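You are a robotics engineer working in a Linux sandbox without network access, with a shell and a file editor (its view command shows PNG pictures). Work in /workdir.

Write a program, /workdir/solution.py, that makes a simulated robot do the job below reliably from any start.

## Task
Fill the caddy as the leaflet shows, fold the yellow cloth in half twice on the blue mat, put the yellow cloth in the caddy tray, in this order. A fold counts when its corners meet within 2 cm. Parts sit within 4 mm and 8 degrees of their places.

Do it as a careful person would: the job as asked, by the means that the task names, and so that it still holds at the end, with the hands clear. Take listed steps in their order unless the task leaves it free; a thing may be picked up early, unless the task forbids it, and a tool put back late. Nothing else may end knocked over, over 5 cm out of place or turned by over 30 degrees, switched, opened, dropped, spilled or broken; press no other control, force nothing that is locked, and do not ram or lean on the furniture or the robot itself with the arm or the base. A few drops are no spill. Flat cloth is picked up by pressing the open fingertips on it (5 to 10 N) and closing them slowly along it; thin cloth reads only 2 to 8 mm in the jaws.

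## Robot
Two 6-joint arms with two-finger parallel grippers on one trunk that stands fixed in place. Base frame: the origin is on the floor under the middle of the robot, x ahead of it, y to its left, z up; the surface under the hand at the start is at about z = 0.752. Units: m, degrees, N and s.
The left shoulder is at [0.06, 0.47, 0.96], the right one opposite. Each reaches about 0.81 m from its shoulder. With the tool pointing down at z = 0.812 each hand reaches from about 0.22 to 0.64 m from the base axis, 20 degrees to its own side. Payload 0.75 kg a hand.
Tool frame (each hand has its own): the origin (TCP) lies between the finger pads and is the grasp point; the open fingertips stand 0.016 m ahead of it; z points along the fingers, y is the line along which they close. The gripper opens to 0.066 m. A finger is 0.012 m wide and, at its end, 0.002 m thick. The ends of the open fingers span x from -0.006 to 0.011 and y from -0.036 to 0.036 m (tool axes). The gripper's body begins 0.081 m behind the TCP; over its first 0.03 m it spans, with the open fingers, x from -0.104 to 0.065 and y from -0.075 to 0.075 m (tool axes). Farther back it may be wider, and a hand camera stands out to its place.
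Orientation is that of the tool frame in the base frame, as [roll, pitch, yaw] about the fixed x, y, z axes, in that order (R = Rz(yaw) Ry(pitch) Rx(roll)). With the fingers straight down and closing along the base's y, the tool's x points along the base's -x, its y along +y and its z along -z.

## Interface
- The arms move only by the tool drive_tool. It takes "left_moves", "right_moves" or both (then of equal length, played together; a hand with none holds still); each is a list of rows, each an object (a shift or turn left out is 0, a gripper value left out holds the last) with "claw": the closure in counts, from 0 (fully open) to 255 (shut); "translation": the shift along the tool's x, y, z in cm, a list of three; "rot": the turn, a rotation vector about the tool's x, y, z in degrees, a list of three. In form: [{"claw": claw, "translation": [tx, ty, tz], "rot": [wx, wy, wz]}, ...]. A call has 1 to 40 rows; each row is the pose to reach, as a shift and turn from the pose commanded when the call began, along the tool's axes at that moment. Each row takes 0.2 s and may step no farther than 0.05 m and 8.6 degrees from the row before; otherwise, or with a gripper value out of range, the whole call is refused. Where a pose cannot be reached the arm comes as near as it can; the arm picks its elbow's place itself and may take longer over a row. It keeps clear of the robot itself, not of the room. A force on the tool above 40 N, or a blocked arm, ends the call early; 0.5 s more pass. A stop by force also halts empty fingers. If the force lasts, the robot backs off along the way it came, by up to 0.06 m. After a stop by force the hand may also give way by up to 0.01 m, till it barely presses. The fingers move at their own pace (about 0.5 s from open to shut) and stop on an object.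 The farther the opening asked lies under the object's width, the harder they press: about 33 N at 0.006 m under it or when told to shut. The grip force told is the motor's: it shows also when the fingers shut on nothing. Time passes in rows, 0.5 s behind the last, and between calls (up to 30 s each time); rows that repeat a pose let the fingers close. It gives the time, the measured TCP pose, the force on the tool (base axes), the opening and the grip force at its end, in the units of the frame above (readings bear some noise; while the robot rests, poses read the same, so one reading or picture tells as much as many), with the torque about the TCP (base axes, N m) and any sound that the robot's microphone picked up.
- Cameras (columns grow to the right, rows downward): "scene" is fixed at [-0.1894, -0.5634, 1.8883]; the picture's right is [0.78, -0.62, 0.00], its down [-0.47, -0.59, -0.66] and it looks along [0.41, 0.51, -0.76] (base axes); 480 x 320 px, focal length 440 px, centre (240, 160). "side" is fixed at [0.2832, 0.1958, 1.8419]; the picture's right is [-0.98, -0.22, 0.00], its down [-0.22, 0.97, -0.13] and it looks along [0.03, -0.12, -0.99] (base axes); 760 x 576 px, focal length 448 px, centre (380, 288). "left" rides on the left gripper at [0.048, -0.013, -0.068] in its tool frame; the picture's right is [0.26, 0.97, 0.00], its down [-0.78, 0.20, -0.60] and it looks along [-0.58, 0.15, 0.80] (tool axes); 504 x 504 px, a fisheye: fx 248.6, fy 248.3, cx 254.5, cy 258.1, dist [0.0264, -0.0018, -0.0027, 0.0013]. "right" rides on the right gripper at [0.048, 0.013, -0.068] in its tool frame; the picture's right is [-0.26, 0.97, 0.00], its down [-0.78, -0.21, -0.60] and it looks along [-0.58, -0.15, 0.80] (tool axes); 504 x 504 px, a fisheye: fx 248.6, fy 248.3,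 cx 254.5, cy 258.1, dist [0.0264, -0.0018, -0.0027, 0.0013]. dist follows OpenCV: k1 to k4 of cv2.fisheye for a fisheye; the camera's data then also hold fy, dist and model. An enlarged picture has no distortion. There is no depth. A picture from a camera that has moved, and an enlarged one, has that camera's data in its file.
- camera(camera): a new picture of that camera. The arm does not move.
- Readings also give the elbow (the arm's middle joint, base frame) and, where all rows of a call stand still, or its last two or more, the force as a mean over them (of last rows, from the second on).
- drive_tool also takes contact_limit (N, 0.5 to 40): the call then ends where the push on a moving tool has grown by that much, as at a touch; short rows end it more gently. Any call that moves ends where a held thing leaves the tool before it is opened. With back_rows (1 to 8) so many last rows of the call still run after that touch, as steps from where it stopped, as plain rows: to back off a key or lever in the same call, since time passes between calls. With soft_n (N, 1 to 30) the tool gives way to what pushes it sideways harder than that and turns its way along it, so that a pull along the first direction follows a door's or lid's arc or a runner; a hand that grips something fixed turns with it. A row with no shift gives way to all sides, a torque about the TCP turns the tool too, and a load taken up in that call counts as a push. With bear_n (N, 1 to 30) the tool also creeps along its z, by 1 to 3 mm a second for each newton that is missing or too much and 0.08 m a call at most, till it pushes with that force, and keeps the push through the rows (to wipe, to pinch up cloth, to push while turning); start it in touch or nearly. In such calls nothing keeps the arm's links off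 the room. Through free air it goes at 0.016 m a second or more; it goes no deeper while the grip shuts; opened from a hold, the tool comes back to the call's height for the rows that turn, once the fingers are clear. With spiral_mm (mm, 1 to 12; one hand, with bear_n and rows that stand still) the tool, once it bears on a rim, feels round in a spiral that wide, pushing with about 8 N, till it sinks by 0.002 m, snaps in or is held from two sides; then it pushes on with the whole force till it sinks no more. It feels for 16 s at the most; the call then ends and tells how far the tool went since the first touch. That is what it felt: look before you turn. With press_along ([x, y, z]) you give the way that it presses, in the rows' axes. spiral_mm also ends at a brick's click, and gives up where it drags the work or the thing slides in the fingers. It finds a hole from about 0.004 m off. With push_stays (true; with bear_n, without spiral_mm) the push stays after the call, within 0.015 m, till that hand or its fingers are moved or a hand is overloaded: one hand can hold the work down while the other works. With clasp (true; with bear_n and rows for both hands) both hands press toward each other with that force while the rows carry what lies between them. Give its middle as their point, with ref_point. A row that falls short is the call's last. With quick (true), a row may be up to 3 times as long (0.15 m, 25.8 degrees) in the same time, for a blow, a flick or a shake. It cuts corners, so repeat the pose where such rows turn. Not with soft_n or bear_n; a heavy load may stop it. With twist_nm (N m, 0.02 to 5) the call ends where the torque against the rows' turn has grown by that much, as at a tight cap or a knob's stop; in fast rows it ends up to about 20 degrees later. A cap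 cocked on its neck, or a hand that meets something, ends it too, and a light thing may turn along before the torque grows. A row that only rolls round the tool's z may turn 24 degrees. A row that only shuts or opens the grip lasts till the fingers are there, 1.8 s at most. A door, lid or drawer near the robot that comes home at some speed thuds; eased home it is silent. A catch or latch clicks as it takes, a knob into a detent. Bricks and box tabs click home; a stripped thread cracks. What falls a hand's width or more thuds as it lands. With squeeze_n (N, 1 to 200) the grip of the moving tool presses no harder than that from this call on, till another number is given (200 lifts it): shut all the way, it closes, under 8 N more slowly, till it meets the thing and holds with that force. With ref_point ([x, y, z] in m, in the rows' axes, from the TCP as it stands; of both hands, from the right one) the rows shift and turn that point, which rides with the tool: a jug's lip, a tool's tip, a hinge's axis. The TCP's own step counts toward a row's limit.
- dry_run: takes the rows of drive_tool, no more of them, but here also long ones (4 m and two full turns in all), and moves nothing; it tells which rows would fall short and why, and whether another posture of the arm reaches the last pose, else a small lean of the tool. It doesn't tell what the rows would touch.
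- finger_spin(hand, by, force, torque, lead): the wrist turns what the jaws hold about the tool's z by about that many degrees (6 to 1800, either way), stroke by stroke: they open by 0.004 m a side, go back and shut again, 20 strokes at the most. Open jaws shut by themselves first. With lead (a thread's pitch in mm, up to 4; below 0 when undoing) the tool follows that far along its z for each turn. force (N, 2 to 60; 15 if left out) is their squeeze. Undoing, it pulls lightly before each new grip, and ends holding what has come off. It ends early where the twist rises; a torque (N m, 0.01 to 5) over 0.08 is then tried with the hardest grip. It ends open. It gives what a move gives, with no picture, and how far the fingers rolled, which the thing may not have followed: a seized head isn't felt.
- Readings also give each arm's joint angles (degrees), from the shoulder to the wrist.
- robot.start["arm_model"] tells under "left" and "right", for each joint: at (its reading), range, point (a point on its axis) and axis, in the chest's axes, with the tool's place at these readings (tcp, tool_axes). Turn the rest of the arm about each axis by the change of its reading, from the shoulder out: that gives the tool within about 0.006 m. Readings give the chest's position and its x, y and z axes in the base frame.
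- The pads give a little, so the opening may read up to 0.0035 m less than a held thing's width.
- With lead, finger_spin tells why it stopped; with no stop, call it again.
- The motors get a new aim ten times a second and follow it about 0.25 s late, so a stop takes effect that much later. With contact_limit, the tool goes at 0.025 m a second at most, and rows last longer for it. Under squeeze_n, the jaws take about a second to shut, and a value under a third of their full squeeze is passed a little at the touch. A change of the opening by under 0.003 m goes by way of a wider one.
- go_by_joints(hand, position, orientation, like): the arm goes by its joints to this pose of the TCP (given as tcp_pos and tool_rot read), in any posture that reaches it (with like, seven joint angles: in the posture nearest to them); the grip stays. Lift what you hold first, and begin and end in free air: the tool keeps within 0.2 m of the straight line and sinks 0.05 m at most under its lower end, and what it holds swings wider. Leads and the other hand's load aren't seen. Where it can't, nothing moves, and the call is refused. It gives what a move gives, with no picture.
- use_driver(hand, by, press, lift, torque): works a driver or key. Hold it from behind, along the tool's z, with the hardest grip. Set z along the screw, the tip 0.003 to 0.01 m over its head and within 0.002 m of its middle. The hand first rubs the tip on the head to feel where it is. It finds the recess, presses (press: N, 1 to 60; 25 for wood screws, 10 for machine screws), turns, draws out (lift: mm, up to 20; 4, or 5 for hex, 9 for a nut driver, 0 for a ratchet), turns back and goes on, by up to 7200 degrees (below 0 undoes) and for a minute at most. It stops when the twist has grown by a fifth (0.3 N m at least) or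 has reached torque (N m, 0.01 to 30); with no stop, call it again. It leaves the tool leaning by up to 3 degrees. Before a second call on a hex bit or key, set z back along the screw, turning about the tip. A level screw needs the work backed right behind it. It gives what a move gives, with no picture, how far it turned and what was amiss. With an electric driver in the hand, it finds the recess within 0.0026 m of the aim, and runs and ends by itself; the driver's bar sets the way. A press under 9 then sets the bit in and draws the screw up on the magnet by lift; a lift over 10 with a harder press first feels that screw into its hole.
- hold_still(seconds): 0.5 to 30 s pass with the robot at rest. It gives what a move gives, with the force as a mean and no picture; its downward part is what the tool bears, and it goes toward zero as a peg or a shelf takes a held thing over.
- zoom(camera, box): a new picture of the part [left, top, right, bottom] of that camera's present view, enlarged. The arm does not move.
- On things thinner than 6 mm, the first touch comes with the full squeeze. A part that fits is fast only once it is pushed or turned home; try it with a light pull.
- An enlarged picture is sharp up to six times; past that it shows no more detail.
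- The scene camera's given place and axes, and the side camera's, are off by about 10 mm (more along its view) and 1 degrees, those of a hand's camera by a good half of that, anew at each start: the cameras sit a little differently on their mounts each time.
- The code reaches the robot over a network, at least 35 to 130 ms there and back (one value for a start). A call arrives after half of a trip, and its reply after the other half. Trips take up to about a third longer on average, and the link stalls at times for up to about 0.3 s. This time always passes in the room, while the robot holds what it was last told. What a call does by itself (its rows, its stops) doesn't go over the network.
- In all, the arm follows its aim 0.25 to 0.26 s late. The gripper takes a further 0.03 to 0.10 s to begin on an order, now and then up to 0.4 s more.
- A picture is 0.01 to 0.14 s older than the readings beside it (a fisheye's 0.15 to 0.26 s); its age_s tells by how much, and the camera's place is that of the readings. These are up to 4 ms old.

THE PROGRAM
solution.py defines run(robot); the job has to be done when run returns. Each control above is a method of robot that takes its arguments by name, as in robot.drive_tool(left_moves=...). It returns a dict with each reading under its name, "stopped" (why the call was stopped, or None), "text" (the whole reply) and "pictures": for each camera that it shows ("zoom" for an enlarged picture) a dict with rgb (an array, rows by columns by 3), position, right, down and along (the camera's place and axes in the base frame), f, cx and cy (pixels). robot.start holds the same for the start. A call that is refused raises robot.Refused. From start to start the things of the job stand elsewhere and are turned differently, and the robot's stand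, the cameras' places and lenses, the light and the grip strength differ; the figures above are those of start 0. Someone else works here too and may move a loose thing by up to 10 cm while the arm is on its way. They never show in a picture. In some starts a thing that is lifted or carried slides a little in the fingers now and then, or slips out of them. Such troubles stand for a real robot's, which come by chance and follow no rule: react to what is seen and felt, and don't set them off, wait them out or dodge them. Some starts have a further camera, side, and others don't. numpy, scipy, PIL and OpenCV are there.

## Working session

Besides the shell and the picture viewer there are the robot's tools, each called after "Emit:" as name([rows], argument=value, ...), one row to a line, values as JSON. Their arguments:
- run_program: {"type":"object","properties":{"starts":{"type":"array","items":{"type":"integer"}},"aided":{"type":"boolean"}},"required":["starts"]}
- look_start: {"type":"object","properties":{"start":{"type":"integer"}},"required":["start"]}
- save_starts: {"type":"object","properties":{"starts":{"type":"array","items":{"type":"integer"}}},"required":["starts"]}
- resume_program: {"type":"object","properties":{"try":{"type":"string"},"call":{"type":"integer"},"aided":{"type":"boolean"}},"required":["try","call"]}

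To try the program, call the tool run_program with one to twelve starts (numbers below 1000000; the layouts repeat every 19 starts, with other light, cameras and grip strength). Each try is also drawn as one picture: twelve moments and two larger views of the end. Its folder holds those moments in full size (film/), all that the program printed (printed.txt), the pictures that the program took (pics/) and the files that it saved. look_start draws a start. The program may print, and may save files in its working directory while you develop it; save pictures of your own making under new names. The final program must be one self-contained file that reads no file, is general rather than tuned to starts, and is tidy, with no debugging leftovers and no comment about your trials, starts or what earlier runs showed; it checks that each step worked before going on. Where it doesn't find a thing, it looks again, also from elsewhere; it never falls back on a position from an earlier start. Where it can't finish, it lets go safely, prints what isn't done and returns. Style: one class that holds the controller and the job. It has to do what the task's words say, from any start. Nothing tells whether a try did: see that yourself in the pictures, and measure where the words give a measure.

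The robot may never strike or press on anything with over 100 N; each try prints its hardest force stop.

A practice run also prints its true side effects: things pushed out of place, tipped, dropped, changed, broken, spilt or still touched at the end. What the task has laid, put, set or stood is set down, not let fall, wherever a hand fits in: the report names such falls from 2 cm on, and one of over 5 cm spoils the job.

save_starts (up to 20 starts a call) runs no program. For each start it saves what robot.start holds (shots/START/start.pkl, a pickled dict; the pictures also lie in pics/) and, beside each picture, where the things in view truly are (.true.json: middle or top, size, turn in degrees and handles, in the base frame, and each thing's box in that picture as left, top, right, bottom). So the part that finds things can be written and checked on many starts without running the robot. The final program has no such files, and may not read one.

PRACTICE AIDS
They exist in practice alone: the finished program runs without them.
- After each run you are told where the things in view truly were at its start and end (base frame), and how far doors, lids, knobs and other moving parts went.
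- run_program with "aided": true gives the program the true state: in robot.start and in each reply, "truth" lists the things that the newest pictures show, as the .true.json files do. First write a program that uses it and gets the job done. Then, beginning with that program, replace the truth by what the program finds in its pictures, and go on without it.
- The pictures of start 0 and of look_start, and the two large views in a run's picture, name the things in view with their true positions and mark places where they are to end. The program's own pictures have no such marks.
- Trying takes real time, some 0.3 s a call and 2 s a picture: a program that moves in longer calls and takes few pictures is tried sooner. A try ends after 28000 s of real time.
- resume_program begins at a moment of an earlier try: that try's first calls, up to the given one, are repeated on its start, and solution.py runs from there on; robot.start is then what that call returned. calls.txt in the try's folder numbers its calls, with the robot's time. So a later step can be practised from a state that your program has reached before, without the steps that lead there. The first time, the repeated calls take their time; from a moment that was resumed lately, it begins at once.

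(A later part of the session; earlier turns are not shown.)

View /workdir/v/a.png

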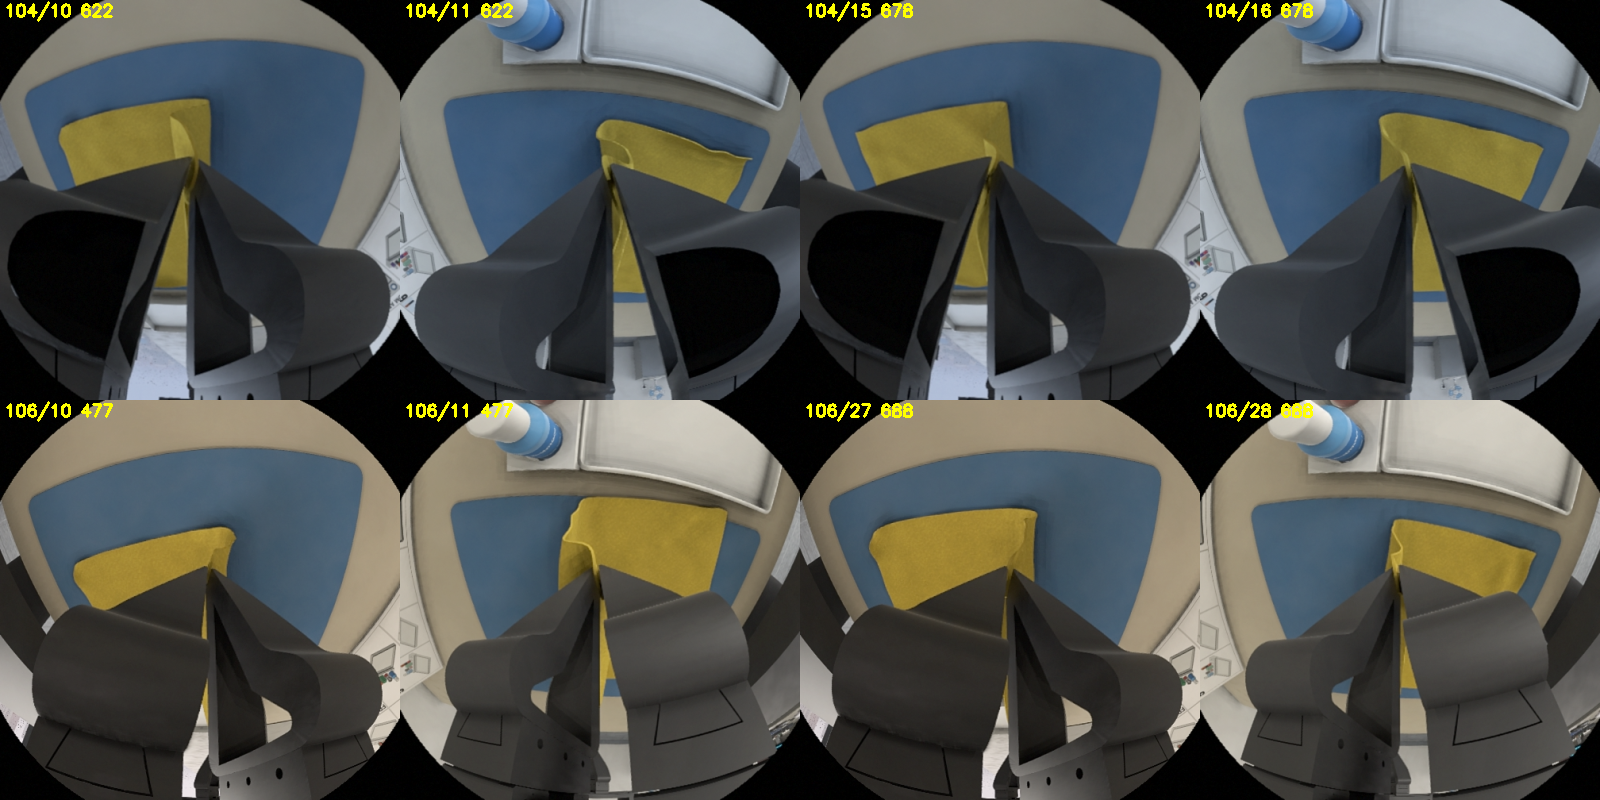

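```bash
cd /workdir
grep -n "def hand_distance" -A22 src/c_shapes.py; grep -n "^def \|^[A-Z_, ]* = " src/c_shapes.py; grep -n "def ground" -A10 src/c_shapes.py
```

```text
84:def hand_distance(points, pose, gap):
85-    """Least distance of some points from the fingers and the gripper's body."""
86-    local = (points - pose[0]) @ pose[1]
87-    body = np.max([local[:, 2] + 0.081, -0.104 - local[:, 0], local[:, 0] - 0.09, np.abs(local[:, 1]) - 0.075], 0)
88-    return np.minimum(finger_distance(local, gap), body).min(initial=1)
89-
90-
91-def in_view(picture, points):
92-    """Which points a hand camera's picture covers and the fingers leave free."""
93-    pixels, size = project(picture, points), np.array(picture["rgb"].shape[1::-1])
94-    way = unit(points - picture["eye"])
95-    position, axes = picture["tool"]
96-    reach = np.minimum(np.arange(0.02, 0.13, 0.003), np.linalg.norm(points - picture["eye"], axis=1)[:, None] - 0.004)
97-    passed = (picture["eye"] + reach[..., None] * way[:, None] - position) @ axes
98-    return (((pixels > 4) & (pixels < size - 5)).all(1) & (way @ picture["axes"][:, 2] > 0.5)
99-            & (finger_distance(passed, picture["gap"]).min(1) > 0.0005))
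100-
101-
102-def covers(picture, shape, pose, points):
103-    """Which points a turned shape hides."""
104-    passed = points[:, None] + np.arange(0.002, 0.12, 0.002)[:, None] * unit(picture["eye"] - points)[:, None]
105-    x, y, z = np.moveaxis((passed - pose[0]) @ pose[1], -1, 0)
106-    return (np.hypot(x, y) < np.interp(z, shape.heights, shape.radii, 0, 0) - 4e-4).any(1)
4:MAT_COLOUR = np.array([55, 80, 105], np.float32)
5:BLUE, WHITE, RED, DARK, GREEN, ORANGE, PURPLE, VAGUE = range(1, 9)
6:COLOURS = {DARK: (-180, 180, 0, 0.36, 0, 72), WHITE: (-180, 180, 0, 0.155, 112, 999),
11:def colour_labels(image):
20:def label_at(picture, points):
26:def solid(sides, profile, shift=(0, 0), stretch=(1, 1)):
47:def make_item(name, sides, grip, socket, key, profile):
58:ITEMS = [
69:BAR_TOP, BAR_FRONT, SOCKET_FLOOR = 0.784, 0.072, 0.754
70:TRAY_MIDDLE, CADDY_HALF = np.array([-0.028, 0]), np.array([0.128, 0.1])
71:CADDY = SimpleNamespace(heights=[0], radii=[0], faded=0, edges=np.concatenate(
78:def finger_distance(points, gap):
84:def hand_distance(points, pose, gap):
91:def in_view(picture, points):
102:def covers(picture, shape, pose, points):
109:def contour(picture, shape, pose, floor=0.0):
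126:def match(picture, shape, pose, shifts=np.zeros((1, 3)), floor=0.0, width=0.0025, least=0.45):
134:def edge_offsets(picture, points, outward, reach):
145:def refine(picture, shape, pose, shifts, turns, pivot, floor=0.0):
165:def sharpness(picture, shape, pose):
174:def fit_held(picture, item, grasp):
197:def ground(xy, caddy=None):
206:def standing(xy, yaw, z):
210:def lying(item, xy, yaw, z, height):
216:def is_upright(pose):
220:def level_shifts(radius, step):
224:def fit_resting(picture, item, guesses, radius=0.012):
235:def find_item(picture, item, caddy):
258:def fit_caddy(picture, guesses, radius, least=0.45):
265:def find_caddy(picture):
276:def turned(pose, degrees):
280:def compose(first, second):
284:def inverse(pose):
288:def raised(pose, height):
197:def ground(xy, caddy=None):
198-    """The height of what a thing rests on at a place."""
199-    if caddy is not None:
200-        local = (xy[:2] - caddy[0][:2]) @ caddy[1][:2, :2]
201-        if (np.abs(local) < CADDY_HALF).all():
202-            return BAR_TOP if local[0] > BAR_FRONT else SOCKET_FLOOR
203-    return MAT_TOP if np.abs(xy[:2]).max() < MAT_HALF else TABLE_TOP
204-
205-
206-def standing(xy, yaw, z):
207-    return at(xy, z), rot(UP * np.radians(yaw))
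```

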